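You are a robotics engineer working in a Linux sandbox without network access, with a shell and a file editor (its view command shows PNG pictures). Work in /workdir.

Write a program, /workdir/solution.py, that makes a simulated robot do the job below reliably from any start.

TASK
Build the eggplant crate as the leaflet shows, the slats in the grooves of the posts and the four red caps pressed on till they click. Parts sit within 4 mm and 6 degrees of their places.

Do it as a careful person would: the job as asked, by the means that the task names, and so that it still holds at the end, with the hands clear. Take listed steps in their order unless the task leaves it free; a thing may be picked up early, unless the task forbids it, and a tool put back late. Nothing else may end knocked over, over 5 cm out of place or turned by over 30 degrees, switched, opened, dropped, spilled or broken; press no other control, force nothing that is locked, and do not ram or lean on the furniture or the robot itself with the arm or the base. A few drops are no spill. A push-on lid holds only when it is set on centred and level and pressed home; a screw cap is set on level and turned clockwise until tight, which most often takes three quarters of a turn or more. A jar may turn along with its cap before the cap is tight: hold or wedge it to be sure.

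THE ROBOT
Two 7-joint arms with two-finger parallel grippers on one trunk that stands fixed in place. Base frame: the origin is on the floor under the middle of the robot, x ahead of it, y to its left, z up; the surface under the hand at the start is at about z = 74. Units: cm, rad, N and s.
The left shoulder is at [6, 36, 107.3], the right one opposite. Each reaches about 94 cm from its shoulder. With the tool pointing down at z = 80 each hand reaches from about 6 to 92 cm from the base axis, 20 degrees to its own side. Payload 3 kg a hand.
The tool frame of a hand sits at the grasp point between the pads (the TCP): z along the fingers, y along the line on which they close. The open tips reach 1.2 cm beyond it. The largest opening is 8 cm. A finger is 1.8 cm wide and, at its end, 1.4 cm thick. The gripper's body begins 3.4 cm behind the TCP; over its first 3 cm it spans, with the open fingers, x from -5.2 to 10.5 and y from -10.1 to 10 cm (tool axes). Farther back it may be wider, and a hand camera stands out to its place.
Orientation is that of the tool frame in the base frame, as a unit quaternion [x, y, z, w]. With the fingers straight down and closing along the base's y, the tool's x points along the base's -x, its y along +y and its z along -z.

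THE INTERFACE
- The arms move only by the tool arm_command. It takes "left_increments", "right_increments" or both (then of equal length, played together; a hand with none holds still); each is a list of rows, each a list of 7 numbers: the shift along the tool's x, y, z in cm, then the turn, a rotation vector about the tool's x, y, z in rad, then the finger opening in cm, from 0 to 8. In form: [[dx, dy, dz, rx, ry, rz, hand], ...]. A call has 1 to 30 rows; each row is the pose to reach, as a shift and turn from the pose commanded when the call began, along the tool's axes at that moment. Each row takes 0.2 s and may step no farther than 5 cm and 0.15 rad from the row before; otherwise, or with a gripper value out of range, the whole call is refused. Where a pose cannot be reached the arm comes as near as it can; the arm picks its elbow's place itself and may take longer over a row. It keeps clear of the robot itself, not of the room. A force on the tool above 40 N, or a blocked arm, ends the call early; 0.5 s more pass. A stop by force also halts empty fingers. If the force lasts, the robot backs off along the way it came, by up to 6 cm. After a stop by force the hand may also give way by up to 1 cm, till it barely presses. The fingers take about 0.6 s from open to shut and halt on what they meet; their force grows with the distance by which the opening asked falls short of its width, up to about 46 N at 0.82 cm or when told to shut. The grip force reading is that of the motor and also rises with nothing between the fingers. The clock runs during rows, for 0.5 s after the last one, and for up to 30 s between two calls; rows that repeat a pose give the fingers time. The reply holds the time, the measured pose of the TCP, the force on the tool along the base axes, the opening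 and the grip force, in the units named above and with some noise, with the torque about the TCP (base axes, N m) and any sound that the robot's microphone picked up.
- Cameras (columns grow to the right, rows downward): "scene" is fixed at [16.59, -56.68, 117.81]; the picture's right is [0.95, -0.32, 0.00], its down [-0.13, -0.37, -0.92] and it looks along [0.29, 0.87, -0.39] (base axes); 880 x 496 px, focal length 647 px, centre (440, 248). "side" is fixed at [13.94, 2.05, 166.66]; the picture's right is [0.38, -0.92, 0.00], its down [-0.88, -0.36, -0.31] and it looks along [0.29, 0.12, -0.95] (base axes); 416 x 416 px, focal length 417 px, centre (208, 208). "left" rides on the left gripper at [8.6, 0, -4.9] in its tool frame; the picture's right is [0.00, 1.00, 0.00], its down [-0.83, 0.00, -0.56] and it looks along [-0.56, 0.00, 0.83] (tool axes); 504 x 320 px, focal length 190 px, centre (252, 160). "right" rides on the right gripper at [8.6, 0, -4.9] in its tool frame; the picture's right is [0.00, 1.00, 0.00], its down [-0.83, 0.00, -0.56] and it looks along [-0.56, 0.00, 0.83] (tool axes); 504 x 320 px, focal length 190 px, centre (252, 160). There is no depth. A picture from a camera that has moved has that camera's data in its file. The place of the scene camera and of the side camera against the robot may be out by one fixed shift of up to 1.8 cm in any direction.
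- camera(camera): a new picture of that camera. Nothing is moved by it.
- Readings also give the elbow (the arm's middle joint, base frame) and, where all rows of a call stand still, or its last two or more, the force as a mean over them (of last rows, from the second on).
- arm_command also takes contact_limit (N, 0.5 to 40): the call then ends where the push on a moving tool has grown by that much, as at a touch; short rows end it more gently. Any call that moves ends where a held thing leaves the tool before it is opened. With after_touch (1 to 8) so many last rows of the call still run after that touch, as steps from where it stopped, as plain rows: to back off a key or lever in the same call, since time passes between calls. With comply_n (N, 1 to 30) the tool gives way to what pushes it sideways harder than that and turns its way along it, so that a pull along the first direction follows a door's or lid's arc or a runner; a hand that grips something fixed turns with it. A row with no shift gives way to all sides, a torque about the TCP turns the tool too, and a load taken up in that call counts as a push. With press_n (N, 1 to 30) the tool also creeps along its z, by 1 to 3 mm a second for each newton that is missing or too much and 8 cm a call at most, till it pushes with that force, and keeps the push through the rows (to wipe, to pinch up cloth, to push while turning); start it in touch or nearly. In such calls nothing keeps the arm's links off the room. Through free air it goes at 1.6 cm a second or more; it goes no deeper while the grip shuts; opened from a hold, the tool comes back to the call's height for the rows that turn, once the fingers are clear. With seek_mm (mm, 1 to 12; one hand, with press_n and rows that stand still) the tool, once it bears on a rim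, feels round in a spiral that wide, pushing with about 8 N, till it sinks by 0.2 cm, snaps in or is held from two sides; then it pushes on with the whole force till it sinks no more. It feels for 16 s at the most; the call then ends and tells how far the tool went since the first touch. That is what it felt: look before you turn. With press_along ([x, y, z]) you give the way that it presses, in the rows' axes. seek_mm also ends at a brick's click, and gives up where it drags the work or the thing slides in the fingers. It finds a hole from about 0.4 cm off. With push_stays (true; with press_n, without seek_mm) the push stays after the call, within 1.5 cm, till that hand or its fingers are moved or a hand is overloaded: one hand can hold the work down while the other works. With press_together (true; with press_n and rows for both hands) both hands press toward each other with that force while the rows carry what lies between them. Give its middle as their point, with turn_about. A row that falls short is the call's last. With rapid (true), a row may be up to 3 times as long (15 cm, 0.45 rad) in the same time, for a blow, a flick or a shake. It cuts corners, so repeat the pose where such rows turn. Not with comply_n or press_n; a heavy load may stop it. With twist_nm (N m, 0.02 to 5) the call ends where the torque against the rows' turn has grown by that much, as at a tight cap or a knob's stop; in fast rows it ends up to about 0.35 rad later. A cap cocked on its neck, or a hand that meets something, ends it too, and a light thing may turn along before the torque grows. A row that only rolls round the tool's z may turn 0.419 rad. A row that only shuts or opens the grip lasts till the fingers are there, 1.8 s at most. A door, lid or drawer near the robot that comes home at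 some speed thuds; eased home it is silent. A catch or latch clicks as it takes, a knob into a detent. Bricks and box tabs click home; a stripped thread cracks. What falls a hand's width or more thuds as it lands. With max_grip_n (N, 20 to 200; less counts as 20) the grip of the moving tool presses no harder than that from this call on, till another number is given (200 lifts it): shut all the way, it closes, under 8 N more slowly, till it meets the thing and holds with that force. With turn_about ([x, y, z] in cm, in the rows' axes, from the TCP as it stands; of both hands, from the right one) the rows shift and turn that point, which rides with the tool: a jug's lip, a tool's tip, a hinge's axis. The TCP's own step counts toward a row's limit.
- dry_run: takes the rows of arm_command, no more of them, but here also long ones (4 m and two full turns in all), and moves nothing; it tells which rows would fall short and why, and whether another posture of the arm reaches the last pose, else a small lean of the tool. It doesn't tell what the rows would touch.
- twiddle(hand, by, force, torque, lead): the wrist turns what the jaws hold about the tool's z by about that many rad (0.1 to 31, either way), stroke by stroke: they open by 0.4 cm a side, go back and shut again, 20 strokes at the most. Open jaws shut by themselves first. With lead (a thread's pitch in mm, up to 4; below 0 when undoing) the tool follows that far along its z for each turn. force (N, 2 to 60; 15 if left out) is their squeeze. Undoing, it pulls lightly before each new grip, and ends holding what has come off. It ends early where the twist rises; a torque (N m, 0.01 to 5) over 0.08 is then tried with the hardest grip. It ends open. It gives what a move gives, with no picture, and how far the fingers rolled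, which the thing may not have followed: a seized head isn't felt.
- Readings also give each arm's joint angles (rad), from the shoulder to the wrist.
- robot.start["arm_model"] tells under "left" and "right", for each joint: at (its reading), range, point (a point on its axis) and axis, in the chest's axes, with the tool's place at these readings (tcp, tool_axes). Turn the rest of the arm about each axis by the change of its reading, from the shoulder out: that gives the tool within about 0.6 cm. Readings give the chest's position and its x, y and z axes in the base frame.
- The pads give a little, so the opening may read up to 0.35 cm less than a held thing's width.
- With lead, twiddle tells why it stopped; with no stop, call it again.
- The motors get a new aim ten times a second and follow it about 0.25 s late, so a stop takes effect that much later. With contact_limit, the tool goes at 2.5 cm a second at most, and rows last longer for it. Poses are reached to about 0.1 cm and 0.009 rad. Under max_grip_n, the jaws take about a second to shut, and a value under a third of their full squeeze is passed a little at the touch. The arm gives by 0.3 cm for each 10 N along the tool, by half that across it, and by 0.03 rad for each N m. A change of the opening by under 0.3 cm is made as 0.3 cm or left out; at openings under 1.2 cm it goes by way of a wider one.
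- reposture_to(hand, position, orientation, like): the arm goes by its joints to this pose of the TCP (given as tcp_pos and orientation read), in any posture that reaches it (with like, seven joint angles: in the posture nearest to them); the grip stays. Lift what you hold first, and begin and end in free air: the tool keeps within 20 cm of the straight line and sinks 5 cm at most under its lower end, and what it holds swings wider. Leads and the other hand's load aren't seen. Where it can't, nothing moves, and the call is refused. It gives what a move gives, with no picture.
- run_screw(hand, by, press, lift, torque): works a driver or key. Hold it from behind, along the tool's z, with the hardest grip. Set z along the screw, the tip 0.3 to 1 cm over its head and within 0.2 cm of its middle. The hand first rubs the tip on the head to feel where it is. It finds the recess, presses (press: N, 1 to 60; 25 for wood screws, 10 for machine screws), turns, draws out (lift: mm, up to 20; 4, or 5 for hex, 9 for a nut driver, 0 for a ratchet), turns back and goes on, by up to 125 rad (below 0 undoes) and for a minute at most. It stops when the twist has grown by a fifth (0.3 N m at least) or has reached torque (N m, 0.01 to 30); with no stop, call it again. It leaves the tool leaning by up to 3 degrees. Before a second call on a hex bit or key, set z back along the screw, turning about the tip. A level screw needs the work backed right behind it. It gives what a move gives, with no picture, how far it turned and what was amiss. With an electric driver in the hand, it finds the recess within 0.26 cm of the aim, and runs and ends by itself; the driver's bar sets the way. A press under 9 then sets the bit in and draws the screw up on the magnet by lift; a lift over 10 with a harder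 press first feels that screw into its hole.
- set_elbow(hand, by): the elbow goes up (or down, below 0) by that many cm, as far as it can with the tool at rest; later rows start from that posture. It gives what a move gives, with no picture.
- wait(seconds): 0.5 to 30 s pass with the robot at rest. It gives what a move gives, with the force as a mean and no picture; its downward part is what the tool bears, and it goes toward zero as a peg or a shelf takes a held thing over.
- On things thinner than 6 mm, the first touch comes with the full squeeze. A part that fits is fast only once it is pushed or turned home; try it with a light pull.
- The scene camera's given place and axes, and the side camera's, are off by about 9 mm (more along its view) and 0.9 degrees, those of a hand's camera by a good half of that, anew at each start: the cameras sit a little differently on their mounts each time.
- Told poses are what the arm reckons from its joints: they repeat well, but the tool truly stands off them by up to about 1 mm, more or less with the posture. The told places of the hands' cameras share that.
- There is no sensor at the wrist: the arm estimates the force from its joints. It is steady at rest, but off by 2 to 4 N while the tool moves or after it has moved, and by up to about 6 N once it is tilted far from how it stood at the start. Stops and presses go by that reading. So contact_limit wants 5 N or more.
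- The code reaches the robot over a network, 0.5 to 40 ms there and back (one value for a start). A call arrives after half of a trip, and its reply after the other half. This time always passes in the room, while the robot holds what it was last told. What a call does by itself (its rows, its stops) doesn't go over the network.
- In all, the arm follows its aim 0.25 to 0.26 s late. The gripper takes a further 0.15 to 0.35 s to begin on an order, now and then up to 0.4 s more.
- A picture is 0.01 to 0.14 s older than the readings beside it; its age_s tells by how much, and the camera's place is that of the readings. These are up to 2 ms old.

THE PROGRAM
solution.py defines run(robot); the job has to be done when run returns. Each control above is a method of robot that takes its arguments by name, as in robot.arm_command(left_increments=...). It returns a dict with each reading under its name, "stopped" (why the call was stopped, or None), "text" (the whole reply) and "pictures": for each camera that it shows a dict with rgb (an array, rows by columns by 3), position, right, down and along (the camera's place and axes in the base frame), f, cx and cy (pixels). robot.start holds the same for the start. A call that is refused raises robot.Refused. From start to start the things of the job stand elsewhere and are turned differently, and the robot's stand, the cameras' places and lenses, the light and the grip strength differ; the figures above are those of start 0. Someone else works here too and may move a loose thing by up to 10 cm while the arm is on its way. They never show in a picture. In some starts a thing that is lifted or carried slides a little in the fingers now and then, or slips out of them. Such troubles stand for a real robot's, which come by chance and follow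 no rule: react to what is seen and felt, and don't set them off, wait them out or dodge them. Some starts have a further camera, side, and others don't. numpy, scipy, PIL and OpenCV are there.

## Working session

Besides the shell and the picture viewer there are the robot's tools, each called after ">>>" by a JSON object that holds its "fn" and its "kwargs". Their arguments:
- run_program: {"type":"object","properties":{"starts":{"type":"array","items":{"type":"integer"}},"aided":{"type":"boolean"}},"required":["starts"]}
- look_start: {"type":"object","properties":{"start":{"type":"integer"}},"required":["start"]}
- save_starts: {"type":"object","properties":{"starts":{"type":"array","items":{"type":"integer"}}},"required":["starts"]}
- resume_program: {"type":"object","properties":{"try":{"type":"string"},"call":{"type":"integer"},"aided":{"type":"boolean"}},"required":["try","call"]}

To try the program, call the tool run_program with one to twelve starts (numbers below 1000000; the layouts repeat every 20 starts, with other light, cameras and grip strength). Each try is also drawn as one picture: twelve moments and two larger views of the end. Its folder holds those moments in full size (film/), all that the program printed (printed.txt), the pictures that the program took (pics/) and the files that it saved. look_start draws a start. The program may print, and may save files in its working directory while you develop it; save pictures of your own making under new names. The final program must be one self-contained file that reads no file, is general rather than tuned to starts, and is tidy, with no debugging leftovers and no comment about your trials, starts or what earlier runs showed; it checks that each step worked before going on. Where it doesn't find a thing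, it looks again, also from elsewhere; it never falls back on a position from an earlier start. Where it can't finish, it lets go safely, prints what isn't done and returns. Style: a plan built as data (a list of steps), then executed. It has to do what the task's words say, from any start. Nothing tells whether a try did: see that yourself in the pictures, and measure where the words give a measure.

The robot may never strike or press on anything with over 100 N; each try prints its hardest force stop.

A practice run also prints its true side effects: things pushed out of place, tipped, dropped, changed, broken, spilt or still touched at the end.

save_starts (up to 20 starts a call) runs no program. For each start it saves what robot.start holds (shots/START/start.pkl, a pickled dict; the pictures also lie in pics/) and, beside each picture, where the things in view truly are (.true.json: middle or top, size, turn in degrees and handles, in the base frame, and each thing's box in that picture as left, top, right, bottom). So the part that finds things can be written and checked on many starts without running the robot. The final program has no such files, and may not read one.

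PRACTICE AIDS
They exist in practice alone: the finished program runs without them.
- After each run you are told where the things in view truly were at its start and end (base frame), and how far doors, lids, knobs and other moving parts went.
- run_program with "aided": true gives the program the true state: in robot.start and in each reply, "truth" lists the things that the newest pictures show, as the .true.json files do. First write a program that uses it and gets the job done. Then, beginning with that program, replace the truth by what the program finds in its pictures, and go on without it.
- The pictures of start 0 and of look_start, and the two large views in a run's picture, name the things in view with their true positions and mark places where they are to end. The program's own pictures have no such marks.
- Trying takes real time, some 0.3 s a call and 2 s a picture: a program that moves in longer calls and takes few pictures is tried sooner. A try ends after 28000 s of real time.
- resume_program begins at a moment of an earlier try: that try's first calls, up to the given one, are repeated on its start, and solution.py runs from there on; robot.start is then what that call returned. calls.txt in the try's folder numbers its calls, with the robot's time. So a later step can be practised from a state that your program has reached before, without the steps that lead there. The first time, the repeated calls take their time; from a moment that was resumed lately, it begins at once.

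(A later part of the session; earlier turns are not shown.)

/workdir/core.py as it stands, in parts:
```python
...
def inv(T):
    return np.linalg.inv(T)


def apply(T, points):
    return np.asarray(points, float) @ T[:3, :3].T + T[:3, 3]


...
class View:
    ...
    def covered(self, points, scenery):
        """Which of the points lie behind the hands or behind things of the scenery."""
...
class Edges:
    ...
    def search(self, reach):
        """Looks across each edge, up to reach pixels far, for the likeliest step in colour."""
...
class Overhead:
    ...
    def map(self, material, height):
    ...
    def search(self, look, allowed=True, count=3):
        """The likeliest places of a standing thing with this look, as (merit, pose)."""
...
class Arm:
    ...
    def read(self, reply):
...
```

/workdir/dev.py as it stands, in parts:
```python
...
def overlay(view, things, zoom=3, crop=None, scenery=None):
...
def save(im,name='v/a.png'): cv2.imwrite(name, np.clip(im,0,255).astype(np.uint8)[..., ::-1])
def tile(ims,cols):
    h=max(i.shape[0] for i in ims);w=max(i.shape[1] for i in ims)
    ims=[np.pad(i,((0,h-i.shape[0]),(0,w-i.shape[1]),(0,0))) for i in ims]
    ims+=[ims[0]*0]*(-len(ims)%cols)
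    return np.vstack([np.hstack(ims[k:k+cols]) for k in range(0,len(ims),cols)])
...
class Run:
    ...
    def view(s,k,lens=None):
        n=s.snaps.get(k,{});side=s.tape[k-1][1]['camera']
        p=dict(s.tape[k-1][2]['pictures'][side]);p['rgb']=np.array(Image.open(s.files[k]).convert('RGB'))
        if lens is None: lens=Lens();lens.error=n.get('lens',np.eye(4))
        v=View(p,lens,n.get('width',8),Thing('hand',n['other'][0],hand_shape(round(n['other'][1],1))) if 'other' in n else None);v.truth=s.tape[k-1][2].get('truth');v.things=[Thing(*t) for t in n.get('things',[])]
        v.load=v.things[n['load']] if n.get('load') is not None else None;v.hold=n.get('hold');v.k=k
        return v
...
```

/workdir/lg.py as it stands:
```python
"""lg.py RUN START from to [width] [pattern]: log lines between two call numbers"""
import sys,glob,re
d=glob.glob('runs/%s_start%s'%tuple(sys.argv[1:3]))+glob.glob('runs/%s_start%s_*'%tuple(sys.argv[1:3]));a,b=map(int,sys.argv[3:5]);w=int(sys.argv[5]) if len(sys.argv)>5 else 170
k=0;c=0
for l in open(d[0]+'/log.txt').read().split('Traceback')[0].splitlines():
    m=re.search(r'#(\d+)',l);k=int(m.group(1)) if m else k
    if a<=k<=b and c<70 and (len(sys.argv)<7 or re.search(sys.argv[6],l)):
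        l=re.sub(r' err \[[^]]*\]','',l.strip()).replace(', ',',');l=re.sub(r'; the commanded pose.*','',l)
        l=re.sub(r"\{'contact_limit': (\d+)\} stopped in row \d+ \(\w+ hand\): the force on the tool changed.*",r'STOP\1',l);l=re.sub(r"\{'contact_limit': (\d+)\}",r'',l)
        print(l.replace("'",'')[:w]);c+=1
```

```bash
cd /workdir && python lg.py 026 83 425 456 210 2>&1 | head -70; cat parts/b_kit.py | head -141
```

```text
#425 l (76.17 40.45 78.95|-31.8 -40.2 -0.0) w 2.31 F [1.19,-1.46,-2.09] ey 36
#428 l (45.22 13.57 82.47|-22.8 49.8 0.2) w 2.31 F [-0.8,-2.85,0.79] ey 17
#430 r (41.78 -41.93 105.93|50.0 -10.2 0.2) w 7.99 F [2.38,-0.67,-1.19] ey -44
#431 swing right 1 [0.3,-0.7,-0.5] -> [0.1,-0.6,-0.4] ey -41
#433 r (41.32 -2.10 92.81|80.3 -34.7 -0.4) w 7.99 F [-0.62,1.59,-1.14] ey -30
truth #434 LOAD d[-0.08,-0.1,-0.07] tilt 0/0.2
fit #434 post rack 4 v1 (43.11 22.15 74.00|6.8 -0.2 -0.0) d [0.00 0.05 0.01|-0.0 -0.0 -0.0] sup 0.86 1086
fit #435 post rack 4 v1 (43.11 22.15 74.00|6.8 -0.2 -0.0) d [0.00 0.00 -0.00|-0.0 -0.0 0.0] sup 0.93 433 lens [0.20 -0.24 0.67|-0.4 -0.5 -0.1]
best post (44.04 14.13 79.49|66.9 0.0 -0.2) d [-0.01 0.01 -0.03|-0.0 0.1 -0.1] 0.93
#436 l (45.24 13.50 80.71|-23.3 49.6 0.1) w 2.31 F [-0.23,-2.35,1.62] ey 16
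#437 l (45.25 13.64 80.38|-22.7 50.0 0.2) w 2.31 F [-1.3,-2.1,2.1] ey 16 STOP9
#438 l (45.31 13.70 80.18|-23.7 50.6 0.4) w 2.31 F [-1.18,-2.32,8.43] ey 18 {press_n: 12,seek_mm: 3,press_along: [-0.7663024441406476,-0.0027501836458148077,0.6424741244548172]} the left tool went since the fir
#439 l (45.25 13.77 84.50|-21.8 49.9 0.2) w 2.31 F [-0.89,-1.99,-0.2] ey 19
truth #440 OFF corner post [42.8,30.4,80.1] d[0.7,0.2,0.0] tilt 0; OFF corner post [43.2,25.0,80.1] d[0.4,0.2,0.0] tilt 0; LOAD d[-0.06,-0.09,-0.01] tilt 0/0.1
fit #441 post rack 4 v1 (43.11 22.15 74.00|6.8 -0.2 -0.0) d [-0.00 0.00 0.00|-0.0 0.0 -0.0] sup 0.85 465 lens [0.02 -0.42 0.52|-0.5 0.2 -0.8]
best post (44.02 14.32 81.55|67.9 0.0 0.2) d [-0.01 0.07 0.01|0.2 0.0 -0.0] 0.88
#442 r (42.03 -41.96 106.10|50.0 -10.0 -0.5) w 7.99 F [-0.67,0.2,0.33] ey -41
#444 l (45.18 13.62 82.63|-22.3 49.2 1.0) w 2.31 F [-0.59,-2.8,0.39] ey 18
#446 r (41.12 -2.00 92.91|80.2 -34.5 -0.4) w 7.99 F [-0.43,1.42,-0.24] ey -30
truth #447 LOAD d[-0.12,-0.06,-0.02] tilt 1/0.6
fit #447 post rack 4 v1 (43.47 22.44 74.01|4.9 -0.2 -0.0) d [0.39 0.24 0.01|0.0 -0.0 -2.0] sup 0.82 1058
fit #448 post rack 4 v1 (43.47 22.44 74.01|4.9 -0.2 -0.0) d [-0.00 -0.00 0.00|-0.0 -0.0 -0.0] sup 0.96 417 lens [0.16 -0.27 0.71|-0.5 -0.4 -0.2]
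best post (44.02 14.17 79.68|66.9 -0.3 -0.5) d [-0.01 -0.06 0.00|-0.1 0.1 -0.0] 0.92
#449 l (45.36 13.79 80.67|-24.9 49.5 0.4) w 2.31 F [-2.37,-1.79,1.59] ey 18
#450 l (45.29 13.84 80.39|-24.7 49.7 0.5) w 2.31 F [-0.2,-3.0,1.9] ey 18 STOP9
#451 l (45.23 14.14 80.20|-25.7 49.9 0.0) w 2.31 F [-0.95,-2.84,8.48] ey 18 {press_n: 12,seek_mm: 3,press_along: [-0.763102440350758,-0.005845965603969855,0.646251104615594]} the left tool went since the first 
#452 l (45.30 13.96 84.42|-24.0 49.8 0.3) w 2.31 F [0.01,-2.61,0.06] ey 20
truth #453 OFF corner post [43.7,30.9,80.1] d[0.9,0.4,0.0] tilt 0; OFF corner post [43.8,25.5,80.1] d[0.6,0.4,0.0] tilt 0; OFF corner post [44.0,20.1,80.1] d[0.3,0.4,0.0] tilt 0; LOAD d[-0.09,-0.09,-0.05] tilt 
fit #454 post rack 4 v1 (43.47 22.44 74.01|4.9 -0.2 -0.0) d [0.00 0.00 0.00|-0.0 0.0 -0.0] sup 0.64 456 lens [0.25 -0.31 0.53|-0.2 -0.3 -0.5]
best post (44.08 14.54 81.44|65.4 0.0 0.4) d [-0.01 0.06 0.01|0.3 0.0 -0.0] 0.89
#455 r (41.86 -41.98 106.20|50.1 -9.8 -0.5) w 7.99 F [1.79,0.11,-0.33] ey -41


# ------------------------------------------------------------------ the kit and the hand

TABLE = 74.0
TABLE_AREA = (20, -26), (95, 70)
WORK_WIDTH = 73.0                       # from the wall to just past the tape line
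DECK = 1.8                              # top of the crate's floor
CORNER = (9.5, 6.2)                     # the sockets, from the floor's middle
POST_HEIGHT, TENON, SLAT_HEIGHT, DIVIDER_HEIGHT, CAP_HEIGHT, CAP_DEPTH = 9.7, 1.5, 4.4, 8.2, 1.55, 0.8
LONG, SHORT = 17.8, 11.2
RACK_BED, RACK_PITCH = 0.8, 3.4


def floor_shape(socket=0.73):
    x, y = CORNER
    pieces = [box(-8.1, 8.1, -2.2, 2.2, 0, DECK)]
    for a in SIGNS:
        pieces += [box(a * 8.1, a * 10.9, socket - y, y - socket, 0, DECK), box(-8.1, 8.1, a * 3.0, a * 7.4, 0, DECK),
                   box(a * 0.5, a * 1.23, -4.95, 4.95, DECK, 3.2)]
        for b in SIGNS:
            beside = b * (y - socket), b * (y + socket), 0, DECK
            pieces += [box(a * 8.1, a * 10.9, b * (y + socket), b * 7.6, 0, DECK),
                       box(a * 8.1, a * (x - socket), *beside), box(a * (x + socket), a * 10.9, *beside)]
    return Shape(pieces)


def post_shape(groove=0.4, tenon=0.665, bevel=0.12):
    """Origin in the middle of the shoulder; the grooves face +x and +y."""
    def lip(x0, x1, y0, y1):
        return loft((0, x0, x1, y0, y1), (POST_HEIGHT - 0.28, x0, x1, y0, y1),
                    (POST_HEIGHT, x0 + bevel, x1 - bevel, y0 + bevel, y1 - bevel))
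    tip = tenon - bevel
    return Shape([box(-1.2, 0.5, -1.2, 0.5, 0, POST_HEIGHT),
                  lip(0.38, 1.2, -1.2, -groove), lip(-1.2, -groove, 0.38, 1.2), lip(groove, 1.2, groove, 1.2),
                  loft((0, -tenon, tenon, -tenon, tenon), (0.3 - TENON, -tenon, tenon, -tenon, tenon), (-TENON, -tip, tip, -tip, tip))])


def board(x0, x1, height, bevel=0.08):
    whole, slim = (x0, x1, -0.35, 0.35), (x0 + bevel, x1 - bevel, bevel - 0.35, 0.35 - bevel)
    return loft((0, *slim), (0.3, *whole), (height - 0.3, *whole), (height, *slim))


def slat_shape(length):
    """Origin in the middle of the foot, x along the slat."""
    end = length / 2
    return Shape([box(1.6 - end, end - 1.6, -0.35, 0.35, 0.5, SLAT_HEIGHT - 0.5),
                  board(-end, 1.6 - end, SLAT_HEIGHT), board(end - 1.6, end, SLAT_HEIGHT)])


def cap_shape(outer=1.53, inner=1.25):
    """Origin in the middle of the socket's rim."""
    walls = [box(a * inner, a * outer, -outer, outer, 0, CAP_DEPTH) for a in SIGNS]
    walls += [box(-inner, inner, a * inner, a * outer, 0, CAP_DEPTH) for a in SIGNS]
    return Shape([box(-outer, outer, -outer, outer, CAP_DEPTH, CAP_HEIGHT), *walls], 0.15)


def rack_slots(count):
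    return [RACK_PITCH * ((count - 1) / 2 - k) for k in range(count)]


def rack_shape(length, count):
    end, side = length / 2, RACK_PITCH * count / 2 - 0.1
    cuts = [side] + [y + d for y in rack_slots(count) for d in (0.5, -0.5)] + [-side]
    return Shape([box(-end - 0.35, end + 0.35, -side, side, 0, 0.62)] +
                 [box(a * (end - 1.3), a * (end - 0.3), y0, y1, 0.62, 2.07) for a in SIGNS for y0, y1 in zip(cuts[::2], cuts[1::2])])


SHAPES = {
    'floor': floor_shape(),
    'post': post_shape(),
    'long slat': slat_shape(LONG),
    'short slat': slat_shape(SHORT),
    'divider': Shape([board(-5.67, 5.67, DIVIDER_HEIGHT, 0.06)]),
    'cap': cap_shape(),
    'post rack': Shape([box(-2.3, 2.3, -10.8, 10.8, 0, 1.95), box(-8.05, -2.3, -10.8, 10.8, 0, 0.4)]),
    'long rack': rack_shape(LONG, 4),
    'short rack': rack_shape(SHORT, 5),
    'leaflet': Shape([apply(shift(z=0.55) @ turn('y', 30), box(0, 0.15, -20.9, 20.9, 0, 30.3))], 0.5),
}

# The parts: how many there are, and what they look like.
KIT = {'long slat': (4, 'wood'), 'post': (4, 'wood'), 'short slat': (4, 'wood'), 'divider': (1, 'green'), 'cap': (4, 'red')}
QUARTERS = (0, 90, 180, 270)


def turns_of(kind, yaws, flips=(0,)):
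    """Turns of a part about its middle."""
    middle = shift(*SHAPES[kind].middle)
    return [middle @ turn('z', yaw) @ turn('x', flip) @ inv(middle) for flip in flips for yaw in yaws]


# The turns that leave a part the same, and those that leave it nearly the same to look at.
ALIKE = {'post': [np.eye(4)], 'cap': turns_of('cap', QUARTERS),
         **{kind: turns_of(kind, (0, 180), (0, 180)) for kind in ('long slat', 'short slat', 'divider')}}
MISTAKABLE = {'post': [shift(z=z) @ T for z in (0, -1.5, 1.5) for T in turns_of('post', QUARTERS, (0, 180))],
              'cap': turns_of('cap', (0, 90), QUARTERS),
              **{kind: [shift(x, 0, z) for x in (0, -1.5, 1.5) for z in (0, -0.5, 0.5)] for kind in ('long slat', 'short slat', 'divider')}}

# What each rack holds when it is full, and where.
RACKS = {
    'long rack': [('long slat', shift(0, y, RACK_BED)) for y in rack_slots(4)],
    'short rack': [(kind, shift(0, y, RACK_BED)) for kind, y in zip(['short slat'] * 4 + ['divider'], rack_slots(5))],
    'post rack': [('post', shift(0, y, 1.95)) for y in (8.1, 2.7, -2.7, -8.1)],
}

# The hand camera on its mount, in the tool frame.
MOUNT = frame(np.array([(0, 1, 0), (-0.8268, 0, -0.5625), (-0.5625, 0, 0.8268)]).T, (8.6, 0, -4.9))

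HAND_BODY = [
    loft((-3.4, -1.7, 1.7, -9.4, 9.4), (-4.5, -2.0, 2.0, -10.3, 10.1), (-9.0, -3.2, 3.2, -10.3, 10.2), (-12.5, -3.2, 3.2, -9.5, 10.2)),
    box(-5.25, -2.0, -1.7, 1.7, -8.2, -4.5),                                            # box on its back
    np.array([(x, y, z) for x, z in ((9.25, -4.8), (11.1, -7.2), (9.2, -8.6), (7.4, -6.1)) for y in (-1.25, 1.25)]),    # camera
    np.array([(x, y, z) for x, z in ((2.5, -9.0), (8.0, -6.7), (8.4, -7.7), (2.9, -10.0)) for y in (-0.5, 0.5)]),       # its stalk
    box(-6.0, 5.0, -9.3, 5.0, -16.0, -10.7), box(-6.0, 6.0, -6.0, 6.0, -27.0, -16.0),   # wrist
]


def finger_pieces(opening):
    half = opening / 2
    return [piece * (1, side, 1) for side in SIGNS for piece in (
        box(-0.9, 0.9, half, half + 1.4, -0.7, 1.2),
        loft((-0.6, -0.95, 0.95, half + 0.5, half + 1.45), (-2.3, -1.05, 1.05, half + 0.3, half + 2.55),
             (-3.5, -1.05, 1.05, half + 0.3, half + 2.55)))]


@lru_cache(maxsize=None)
def finger_shape(opening):
    return Shape(finger_pieces(opening), 1.0)


def pad_shape():
    """The dark pads of the open fingers as the hand's camera sees them, without their rounded inner edges."""
    shape = Shape([loft((-0.55, -0.9, 0.9, 4 * side, 4.87 * side), (0.96, -0.9, 0.9, 4 * side, 4.96 * side)) for side in SIGNS], 0.15)
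    shape.step = shape.step * (abs(shape.points[:, 1]) > 4.25)
    return shape


@lru_cache(maxsize=None)
def hand_shape(opening):
    return Shape(HAND_BODY + finger_pieces(opening), 3.0)
```

```bash
cd /workdir && cat > t59.py <<'EOF'
import sys
from dev import *
r=Run(sys.argv[1]);ims=[]
for k in map(int,sys.argv[2].split(',')):
    v=r.view(k)
    crop=eval(sys.argv[3]) if len(sys.argv)>3 else None
    z=2 if crop is None else 3
    im=overlay(v,v.things if len(sys.argv)>4 else [],z,crop)
    cv2.putText(im,str(k),(5,20),0,0.7,(255,255,0),2)
    ims.append(im)
save(tile(ims,2))
EOF
python t59.py 026_start83 434,435,440,441 "(100,40,404,300)" 2>&1 | tail -3; python - <<'EOF'
import sys
sys.path.insert(0,'/workdir')
from dev import *
r=Run('026_start83')
for k in (437,438,451): print(r.tape[k-1][2]['text'][:900].replace('\n',' | '));print()
for t in r.view(434).truth if isinstance(r.view(434).truth,list) else r.view(434).truth['things']: print(t['name'],t['centre'],t.get('turn'),t.get('tilt'))
EOF
```

```text
clock: 881.3 | left_tcp_pos: [45.25, 13.64, 80.38] | left_orientation: [0.179, 0.888, 0.085, -0.414] | left_ft_force: [-1.3, -2.1, 2.1] | left_wrist_torque: [0.11, -0.31, -0.12] | left_grip_width: 2.31 | left_gripper_force: 45.9 | left_joint angles: [0.949, 0.757, -0.504, 1.831, 0.339, 1.55, -0.168] | left_elbow: [24.9, 16.4, 125.3] | right_tcp_pos: [41.31, -2.1, 92.82] | right_orientation: [-0.615, 0.73, 0.19, 0.23] | right_ft_force: [-0.4, 1.7, -0.8] | right_wrist_torque: [0.03, -0.03, 0.03] | right_grip_width: 7.99 | right_gripper_force: 0.0 | right_joint angles: [1.258, 0.002, -0.461, 2.557, 1.393, 0.33, -1.895] | right_elbow: [11.8, -29.99, 138.89] | left joints allow a turn about the tool's z of: [4.538, -0.349] | chest position: [-0.01, 0.02, 107.29] | chest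 axes: [[1.0, 0.0, 0.0], [0.0, 1.0, 0.0], [0.0, 0.0, 1.0]] | stopped in row 7 (left hand): the force on the tool changed by as much as was asked; the commanded pose 

clock: 898.4 | left_tcp_pos: [45.31, 13.7, 80.18] | left_orientation: [0.187, 0.885, 0.091, -0.418] | left_ft_force: [-4.3, -4.0, 10.0] | left_mean force: [-1.18, -2.32, 8.43] | left_wrist_torque: [0.14, -0.2, -0.07] | left_grip_width: 2.31 | left_gripper_force: 46.0 | left_joint angles: [0.857, 0.738, -0.398, 1.822, 0.267, 1.541, -0.129] | left_elbow: [26.0, 17.8, 125.6] | right_tcp_pos: [41.3, -2.1, 92.82] | right_orientation: [-0.615, 0.73, 0.19, 0.23] | right_ft_force: [-0.4, 1.8, -0.4] | right_mean force: [-0.14, 2.22, -1.0] | right_wrist_torque: [-0.03, 0.04, 0.0] | right_grip_width: 7.99 | right_gripper_force: 0.0 | right_joint angles: [1.258, 0.002, -0.459, 2.557, 1.393, 0.33, -1.895] | right_elbow: [11.8, -29.99, 138.89] | left joints allow a turn about the tool's z of: [4.538, -0.873] | the left tool went since the first touch: [0.05, 0.07, -0.16] | chest position: [-0.03, 0.01, 107.29] | chest axes: [[1.0, 0.0001, 0.000

clock: 932.8 | left_tcp_pos: [45.23, 14.14, 80.2] | left_orientation: [0.202, 0.884, 0.094, -0.411] | left_ft_force: [-3.2, -4.1, 9.6] | left_mean force: [-0.95, -2.84, 8.48] | left_wrist_torque: [0.14, -0.05, -0.13] | left_grip_width: 2.31 | left_gripper_force: 46.5 | left_joint angles: [0.834, 0.716, -0.37, 1.847, 0.229, 1.513, -0.136] | left_elbow: [25.99, 18.32, 126.1] | right_tcp_pos: [41.1, -2.04, 92.91] | right_orientation: [-0.614, 0.731, 0.188, 0.229] | right_ft_force: [1.7, 1.0, 1.3] | right_mean force: [0.09, 0.72, 0.33] | right_wrist_torque: [0.07, 0.17, 0.25] | right_grip_width: 7.99 | right_gripper_force: 0.0 | right_joint angles: [1.278, -0.003, -0.473, 2.562, 1.381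, 0.321, -1.878] | right_elbow: [11.69, -30.2, 138.91] | left joints allow a turn about the tool's z of: [4.538, -0.873] | the left tool went since the first touch: [-0.09, 0.34, -0.17] | chest position: [-0.02, 0.01, 107.29] | chest axes: [[1.0, 0.0, 0.0

crate floor [58.2, 21.5, 75.6] None 0
corner post [42.2, 30.1, 80.1] None 0
corner post [42.8, 24.7, 80.1] None 0
corner post [43.4, 19.3, 80.1] None 0
corner post [44.1, 14.0, 83.6] None 0
long slat [49.4, 50.7, 77.0] None 0
short slat [49.4, 4.4, 77.0] None 0
long slat [50.8, 47.6, 77.0] None 0
short slat [50.0, 1.0, 77.0] None 0
long slat [52.1, 44.5, 77.0] None 0
short slat [50.5, -2.3, 77.0] None 0
long slat [53.4, 41.3, 77.0] None 0
short slat [51.1, -5.7, 77.0] None 0
divider [51.6, -9.0, 78.9] None 0
corner cap [36.3, 39.9, 74.8] None 0
corner cap [39.1, -2.5, 74.8] None 0
```

View /workdir/v/a.png

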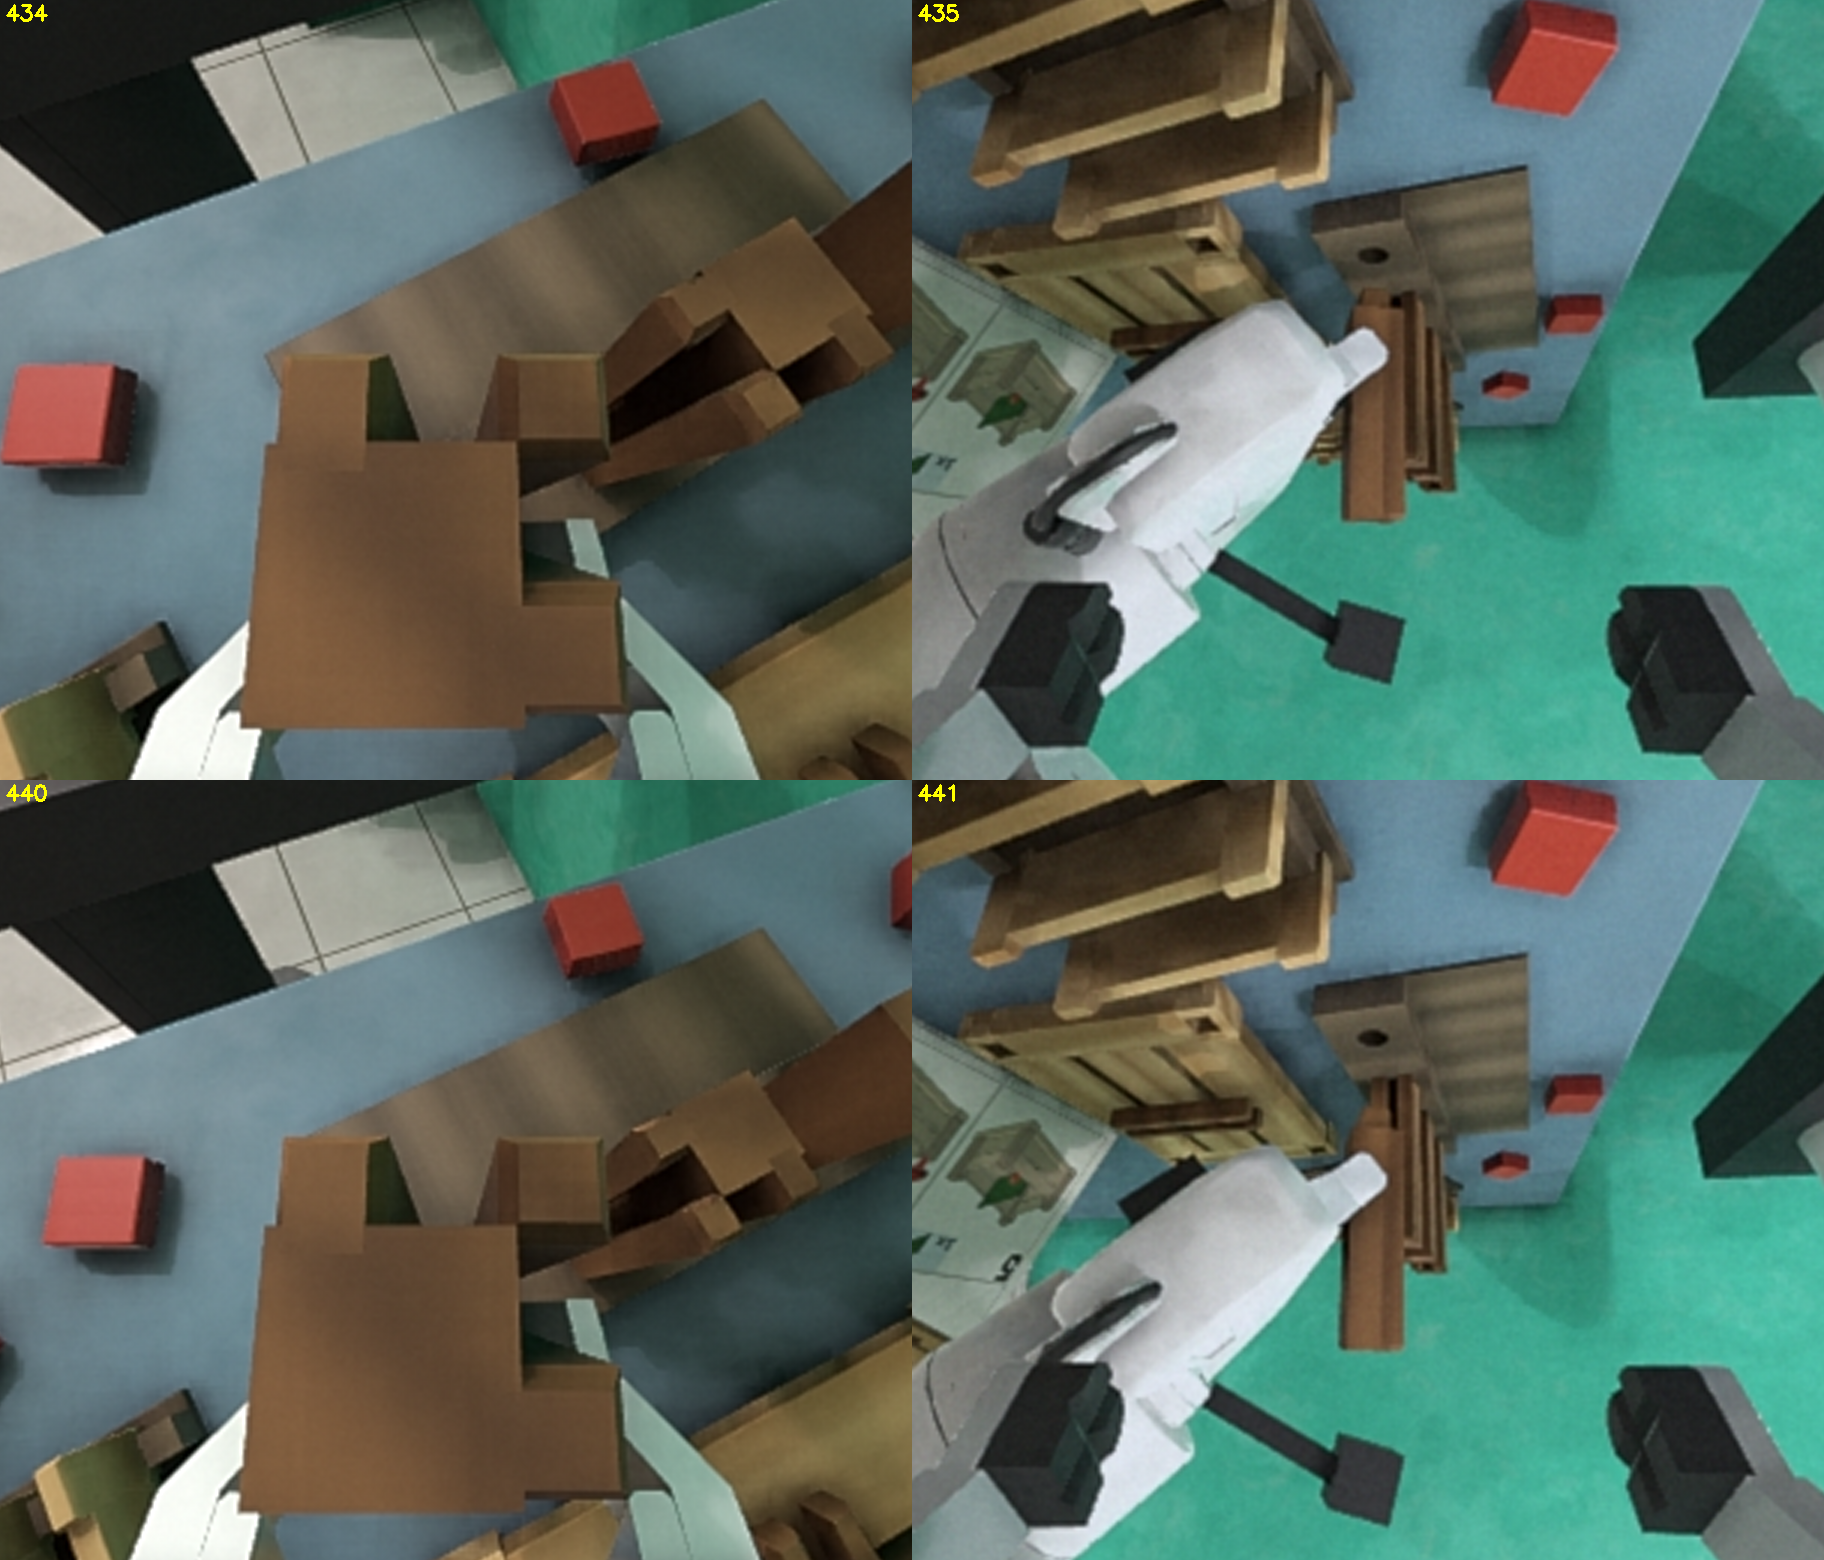

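```bash
cd /workdir && cat > t60.py <<'EOF'
from dev import *
r=Run('026_start83');ims=[]
best=[]
for k in r.calls:
    if k<50 or k>430 or r.tape[k-1][1]['camera']!='left': continue
    v=r.view(k);rack=[t for t in v.things if t.kind=='post rack']
    if not rack: continue
    p=apply(rack[0].pose,(0,-8.1,1.95));q=apply(inv(v.pose),p)
    if q[2]<3: continue
    u=q[:2]/q[2]*v.focal+(252,160)
    if 30<u[0]<470 and 30<u[1]<290 and not v.covered(p[None],[t for t in v.things if t.kind!='post rack'])[0]: best.append((np.linalg.norm(q),k,u))
best.sort(key=lambda b:b[0])
for d,k,u in best[:8]:
    v=r.view(k);x,y=u.astype(int)
    im=cv2.resize(v.rgb[y-28:y+28,x-28:x+28],None,fx=5,fy=5,interpolation=cv2.INTER_CUBIC).clip(0,255).astype(np.uint8)
    cv2.putText(im,'%d %.0f'%(k,d),(5,20),0,0.7,(255,255,0),2);ims.append(im)
save(tile(ims,4))
EOF
python t60.py 2>&1 | tail -3; grep -h "NOTE.*choose.* rack w2.4" runs/02[0-6]_*/log.txt | cut -c1-170 | head -30
```

```text
   NOTE   choose 3.3 rack w2.4   post (52.58 11.48 75.96|3.0 0.1 5.3) at [53, 11, 83, -87, 10, 1] put [45, 14, 83, -49, 3, 3] open 3.7 2.8s
   NOTE   choose 8.1 rack w2.4   post (43.65 23.33 77.10|-91.2 -0.8 -90.0) at [49, 23, 79, 179, 0, 10] put [39, 18, 81, -180, 1, -80] open 3.7 2.1s
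   NOTE   choose 6.6 rack w2.4   post (56.86 21.97 77.18|78.5 -88.6 122.8) at [60, 23, 78, -159, -14, 37] put [53, 16, 79, -178, 1, -51] open 3.7 1.9s
   NOTE   choose 5.9 rack w2.4   post (61.75 -1.87 75.32|73.7 -89.9 166.3) at [64, 2, 76, -120, -17, 10] put [42, 18, 81, -121, 60, -36] open 3.7 6.0s
   NOTE   choose 5.9 rack w2.4   post (61.57 -1.80 75.26|-123.7 -89.9 2.1) at [64, 2, 76, -122, -17, 10] put [45, 28, 81, -136, 48, -51] open 3.7 3.6s
   NOTE   choose 5.8 rack w2.4   post (61.88 -2.81 75.23|-63.8 -89.8 -54.8) at [63, 0, 76, -119, -35, 19] put [40, 18, 79, -122, 42, -27] open 3.7 1.3s
   NOTE   choose 5.7 rack w2.4   post (61.27 -3.40 75.23|-72.9 -89.9 -49.6) at [63, -1, 76, -123, -34, 22] put [40, 18, 79, -121, 43, -26] open 3.7 1.7s
   NOTE   choose 12.6 rack w2.4   post (55.10 7.95 75.59|76.8 -69.4 90.7) at [64, 6, 76, -14, -10, 13] put [44, 14, 85, 11, 15, -79] open 4.6 3.2s
   NOTE   choose 9.0 rack w2.4   post (70.11 51.17 75.22|-152.7 -89.9 -87.7) at [74, 44, 76, -60, 17, 10] put [45, 14, 85, 161, 23, 66] open 3.7 6.1s
   NOTE   choose 7.0 rack w2.4   post (78.67 38.83 75.18|57.9 0.5 -89.9) at [76, 40, 76, -32, -21, -34] put [45, 14, 79, -23, 20, 46] open 3.7 5.7s
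   NOTE   choose 6.0 rack w2.4   post (33.30 2.14 75.26|-117.3 -2.7 -89.8) at [36, 1, 76, 153, 14, 27] put [40, 12, 79, 151, -29, -52] open 3.7 2.9s
   NOTE   choose 12.8 rack w2.4  shallow post (44.13 1.36 75.26|-111.9 89.6 78.6) at [39, 2, 77, 162, -16, -47] put [38, 18, 81, 155, 17, 36] open 3.7 1.5s
   NOTE   choose 6.3 rack w2.4   post (35.64 -12.93 75.22|124.1 -89.8 -124.1) at [29, -13, 76, 180, 0, -40] put [36, 16, 83, 179, 1, 50] open 3.7 3.2s
```

View /workdir/v/a.png

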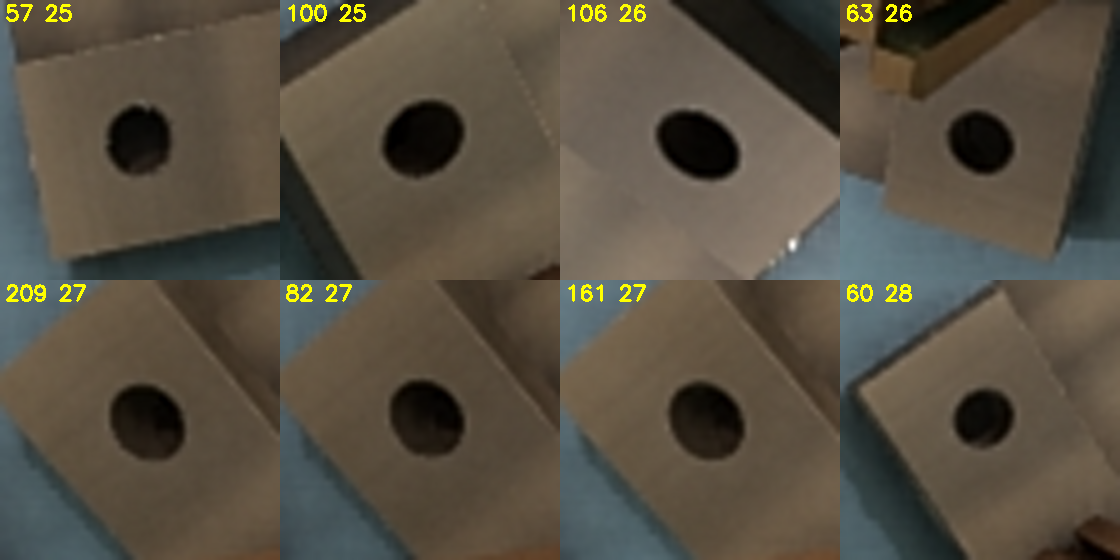

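```bash
cd /workdir && cat > t61.py <<'EOF'
import glob,re
for f in sorted(glob.glob('runs/0[12]*_*/log.txt')):
    L=open(f).read().split('\n')
    for i,l in enumerate(L):
        if 'contact_limit' in l and "'contact_limit': 9" in l:
            # previous best post + fit post rack
            back=L[max(0,i-12):i]
            fr=[b for b in back if 'fit #' in b and 'post rack' in b];bp=[b for b in back if b.strip().startswith('best post (')]
            ff=[b for b in back if 'fit #' in b and 'floor' in b]
            if fr and bp and not ff:
                g=lambda s:[float(x) for x in re.search(r'\(([^)]*)\)',s).group(1).replace('|',' ').split()]
                r,p=g(fr[-1]),g(bp[-1])
                print(f.split('/')[1],l.split()[0],'rel %.0f'%((p[3]-r[3]+45)%90-45),'STOP' if 'stopped' in l or 'force on the tool' in l else 'ok',l[l.index('('):l.index(')')+1], '| next', L[i+1].strip()[:60] if 'press_n' in L[i+1] else '')
EOF
python t61.py 2>&1 | head -60
```

```text
020_start3 #266 rel 30 ok (26.93 1.64 82.98|-60.6 0.0 0.0) | next 
020_start45 #128 rel -0 STOP (38.45 17.52 80.95|-179.8 80.2 -0.2) | next 
022_start71 #96 rel 0 STOP (53.29 16.13 78.78|-178.3 50.9 0.0) | next 
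026_start82 #210 rel -30 STOP (41.57 18.09 82.33|-119.6 70.0 1.2) | next #211 l (41.54 17.76 82.30|-120.7 70.4 1.1) err [-0.03, -0.33
026_start82 #223 rel -27 STOP (41.50 17.79 82.34|-123.5 69.6 0.1) | next #224 l (41.55 17.50 82.26|-124.0 70.0 0.8) err [0.05, -0.29,
026_start82 #236 rel -21 STOP (41.38 17.52 82.32|-132.3 69.6 0.3) | next #237 l (41.73 17.61 82.29|-134.2 69.9 -0.6) err [0.35, 0.09,
026_start82 #248 rel 4 ok (40.42 12.25 81.05|-106.8 69.7 0.1) | next 
026_start82 #516 rel -29 STOP (44.90 27.95 82.32|-136.3 69.8 0.3) | next #517 l (44.82 27.60 82.20|-136.4 70.3 1.0) err [-0.08, -0.35
026_start82 #529 rel -24 STOP (44.94 27.80 82.38|-141.6 69.6 0.4) | next #530 l (44.55 27.68 82.21|-142.4 69.8 1.1) err [-0.39, -0.12
026_start82 #542 rel -29 STOP (44.49 28.07 82.37|-143.7 69.2 -0.3) | next #543 l (44.40 28.32 82.16|-141.4 69.0 0.3) err [-0.09, 0.25,
026_start82 #556 rel -24 STOP (36.59 14.33 82.23|-149.2 69.2 0.1) | next #557 l (36.87 14.42 82.19|-151.1 69.1 -1.4) err [0.28, 0.09,
026_start82 #571 rel -28 STOP (37.08 14.22 82.35|-150.3 69.1 0.5) | next #572 l (36.57 14.27 82.19|-148.4 69.6 1.4) err [-0.51, 0.05,
026_start82 #584 rel -29 STOP (36.55 14.22 82.19|-152.5 69.1 0.1) | next #585 l (36.82 14.32 82.22|-153.2 69.2 0.4) err [0.27, 0.1, 0
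026_start82 #598 rel 0 ok (40.00 18.50 80.92|-122.8 68.9 0.1) | next 
026_start82 #820 rel 0 ok (39.50 17.88 78.96|-122.4 49.6 0.3) | next 
026_start83 #244 rel -30 STOP (45.55 13.78 85.87|161.1 -69.8 -0.3) | next #245 l (45.38 13.68 85.72|159.5 -70.0 0.2) err [-0.17, -0.1,
026_start83 #257 rel -29 STOP (45.27 13.76 85.71|159.0 -69.3 0.8) | next #258 l (45.40 13.52 85.66|160.5 -69.2 -1.5) err [0.13, -0.24
026_start83 #270 rel -29 STOP (45.27 13.75 85.82|159.9 -67.5 -0.1) | next #271 l (45.04 13.65 85.60|158.4 -68.1 1.2) err [-0.23, -0.1,
026_start83 #284 rel 3 ok (44.56 14.18 84.48|-174.2 -64.1 0.7) | next 
026_start83 #437 rel -30 STOP (45.25 13.64 80.38|-22.7 50.0 0.2) | next #438 l (45.31 13.70 80.18|-23.7 50.6 0.4) err [0.06, 0.06, -
026_start83 #450 rel -28 STOP (45.29 13.84 80.39|-24.7 49.7 0.5) | next #451 l (45.23 14.14 80.20|-25.7 49.9 0.0) err [-0.06, 0.3, -
026_start83 #463 rel -26 STOP (45.21 14.20 80.36|-28.5 49.3 0.3) | next #464 l (45.48 14.10 80.17|-28.3 49.2 0.6) err [0.27, -0.1, -
026_start83 #477 rel -24 STOP (43.68 13.79 80.37|-123.2 49.0 0.3) | next #478 l (43.66 13.39 80.18|-122.7 49.4 0.9) err [-0.02, -0.4,
026_start83 #490 rel -28 STOP (43.68 13.44 80.35|-125.8 49.0 0.8) | next #491 l (43.18 13.28 80.16|-126.3 49.7 0.8) err [-0.5, -0.16,
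026_start83 #503 rel -25 STOP (43.26 13.51 80.39|-130.1 48.5 0.9) | next #504 l (42.76 13.37 80.20|-130.8 49.2 0.7) err [-0.5, -0.14,
026_start83 #515 rel 32 STOP (44.11 13.30 80.37|-72.0 48.7 0.6) | next #516 l (44.01 13.03 80.18|-71.7 49.2 0.3) err [-0.1, -0.27, 
026_start83 #525 rel 29 STOP (43.99 13.44 80.34|-71.2 48.4 0.5) | next #526 l (44.30 13.47 80.17|-70.3 48.8 0.6) err [0.31, 0.03, -
026_start83 #548 rel 22 STOP (44.48 13.71 80.36|-65.0 48.3 0.2) | next #549 l (44.40 13.94 80.20|-65.0 48.2 -0.5) err [-0.08, 0.23,
026_start85 #583 rel -30 STOP (39.86 28.03 80.22|-118.9 60.3 -0.1) | next #584 l (40.15 28.21 80.04|-117.5 60.6 -0.1) err [0.29, 0.18,
026_start85 #596 rel -26 STOP (40.30 28.03 80.24|-123.5 60.6 0.5) | next #597 l (40.30 28.44 80.02|-121.2 60.5 0.8) err [0.0, 0.41, -
026_start85 #609 rel -32 STOP (40.08 28.08 80.23|-120.8 60.5 0.8) | next #610 l (40.28 28.24 78.84|-117.9 60.7 -0.2) err [0.2, 0.16, 
026_start92 #295 rel -30 STOP (38.25 18.40 82.42|155.3 -39.6 -0.3) | next #296 l (38.08 18.60 82.04|157.2 -39.8 0.1) err [-0.17, 0.2, 
026_start92 #310 rel -26 STOP (37.51 18.84 82.26|150.5 -33.5 0.3) | next #311 l (37.83 18.90 82.18|150.2 -33.8 -0.5) err [0.32, 0.06,
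026_start92 #326 rel -22 STOP (37.65 18.73 82.36|143.5 -33.5 0.1) | next #327 l (37.58 18.50 82.15|141.9 -32.9 0.3) err [-0.07, -0.23
026_start92 #340 rel 33 STOP (35.67 13.12 82.40|110.6 -30.5 0.1) | next #341 l (35.69 12.93 82.15|110.1 -31.2 -0.4) err [0.02, -0.19
026_start92 #353 rel 28 STOP (35.71 13.25 82.30|113.0 -31.7 0.1) | next #354 l (35.93 13.06 81.98|110.6 -32.8 -0.0) err [0.22, -0.19
026_start92 #366 rel 28 STOP (35.80 13.38 82.22|115.2 -31.2 0.4) | next #367 l (35.95 13.35 81.99|115.4 -31.0 0.4) err [0.15, -0.03,
026_start92 #395 rel 0 ok (35.03 11.63 81.03|-91.7 -23.7 0.4) | next 
026_start92 #540 rel -0 STOP (35.67 15.48 83.04|178.6 -50.1 0.3) | next 
```

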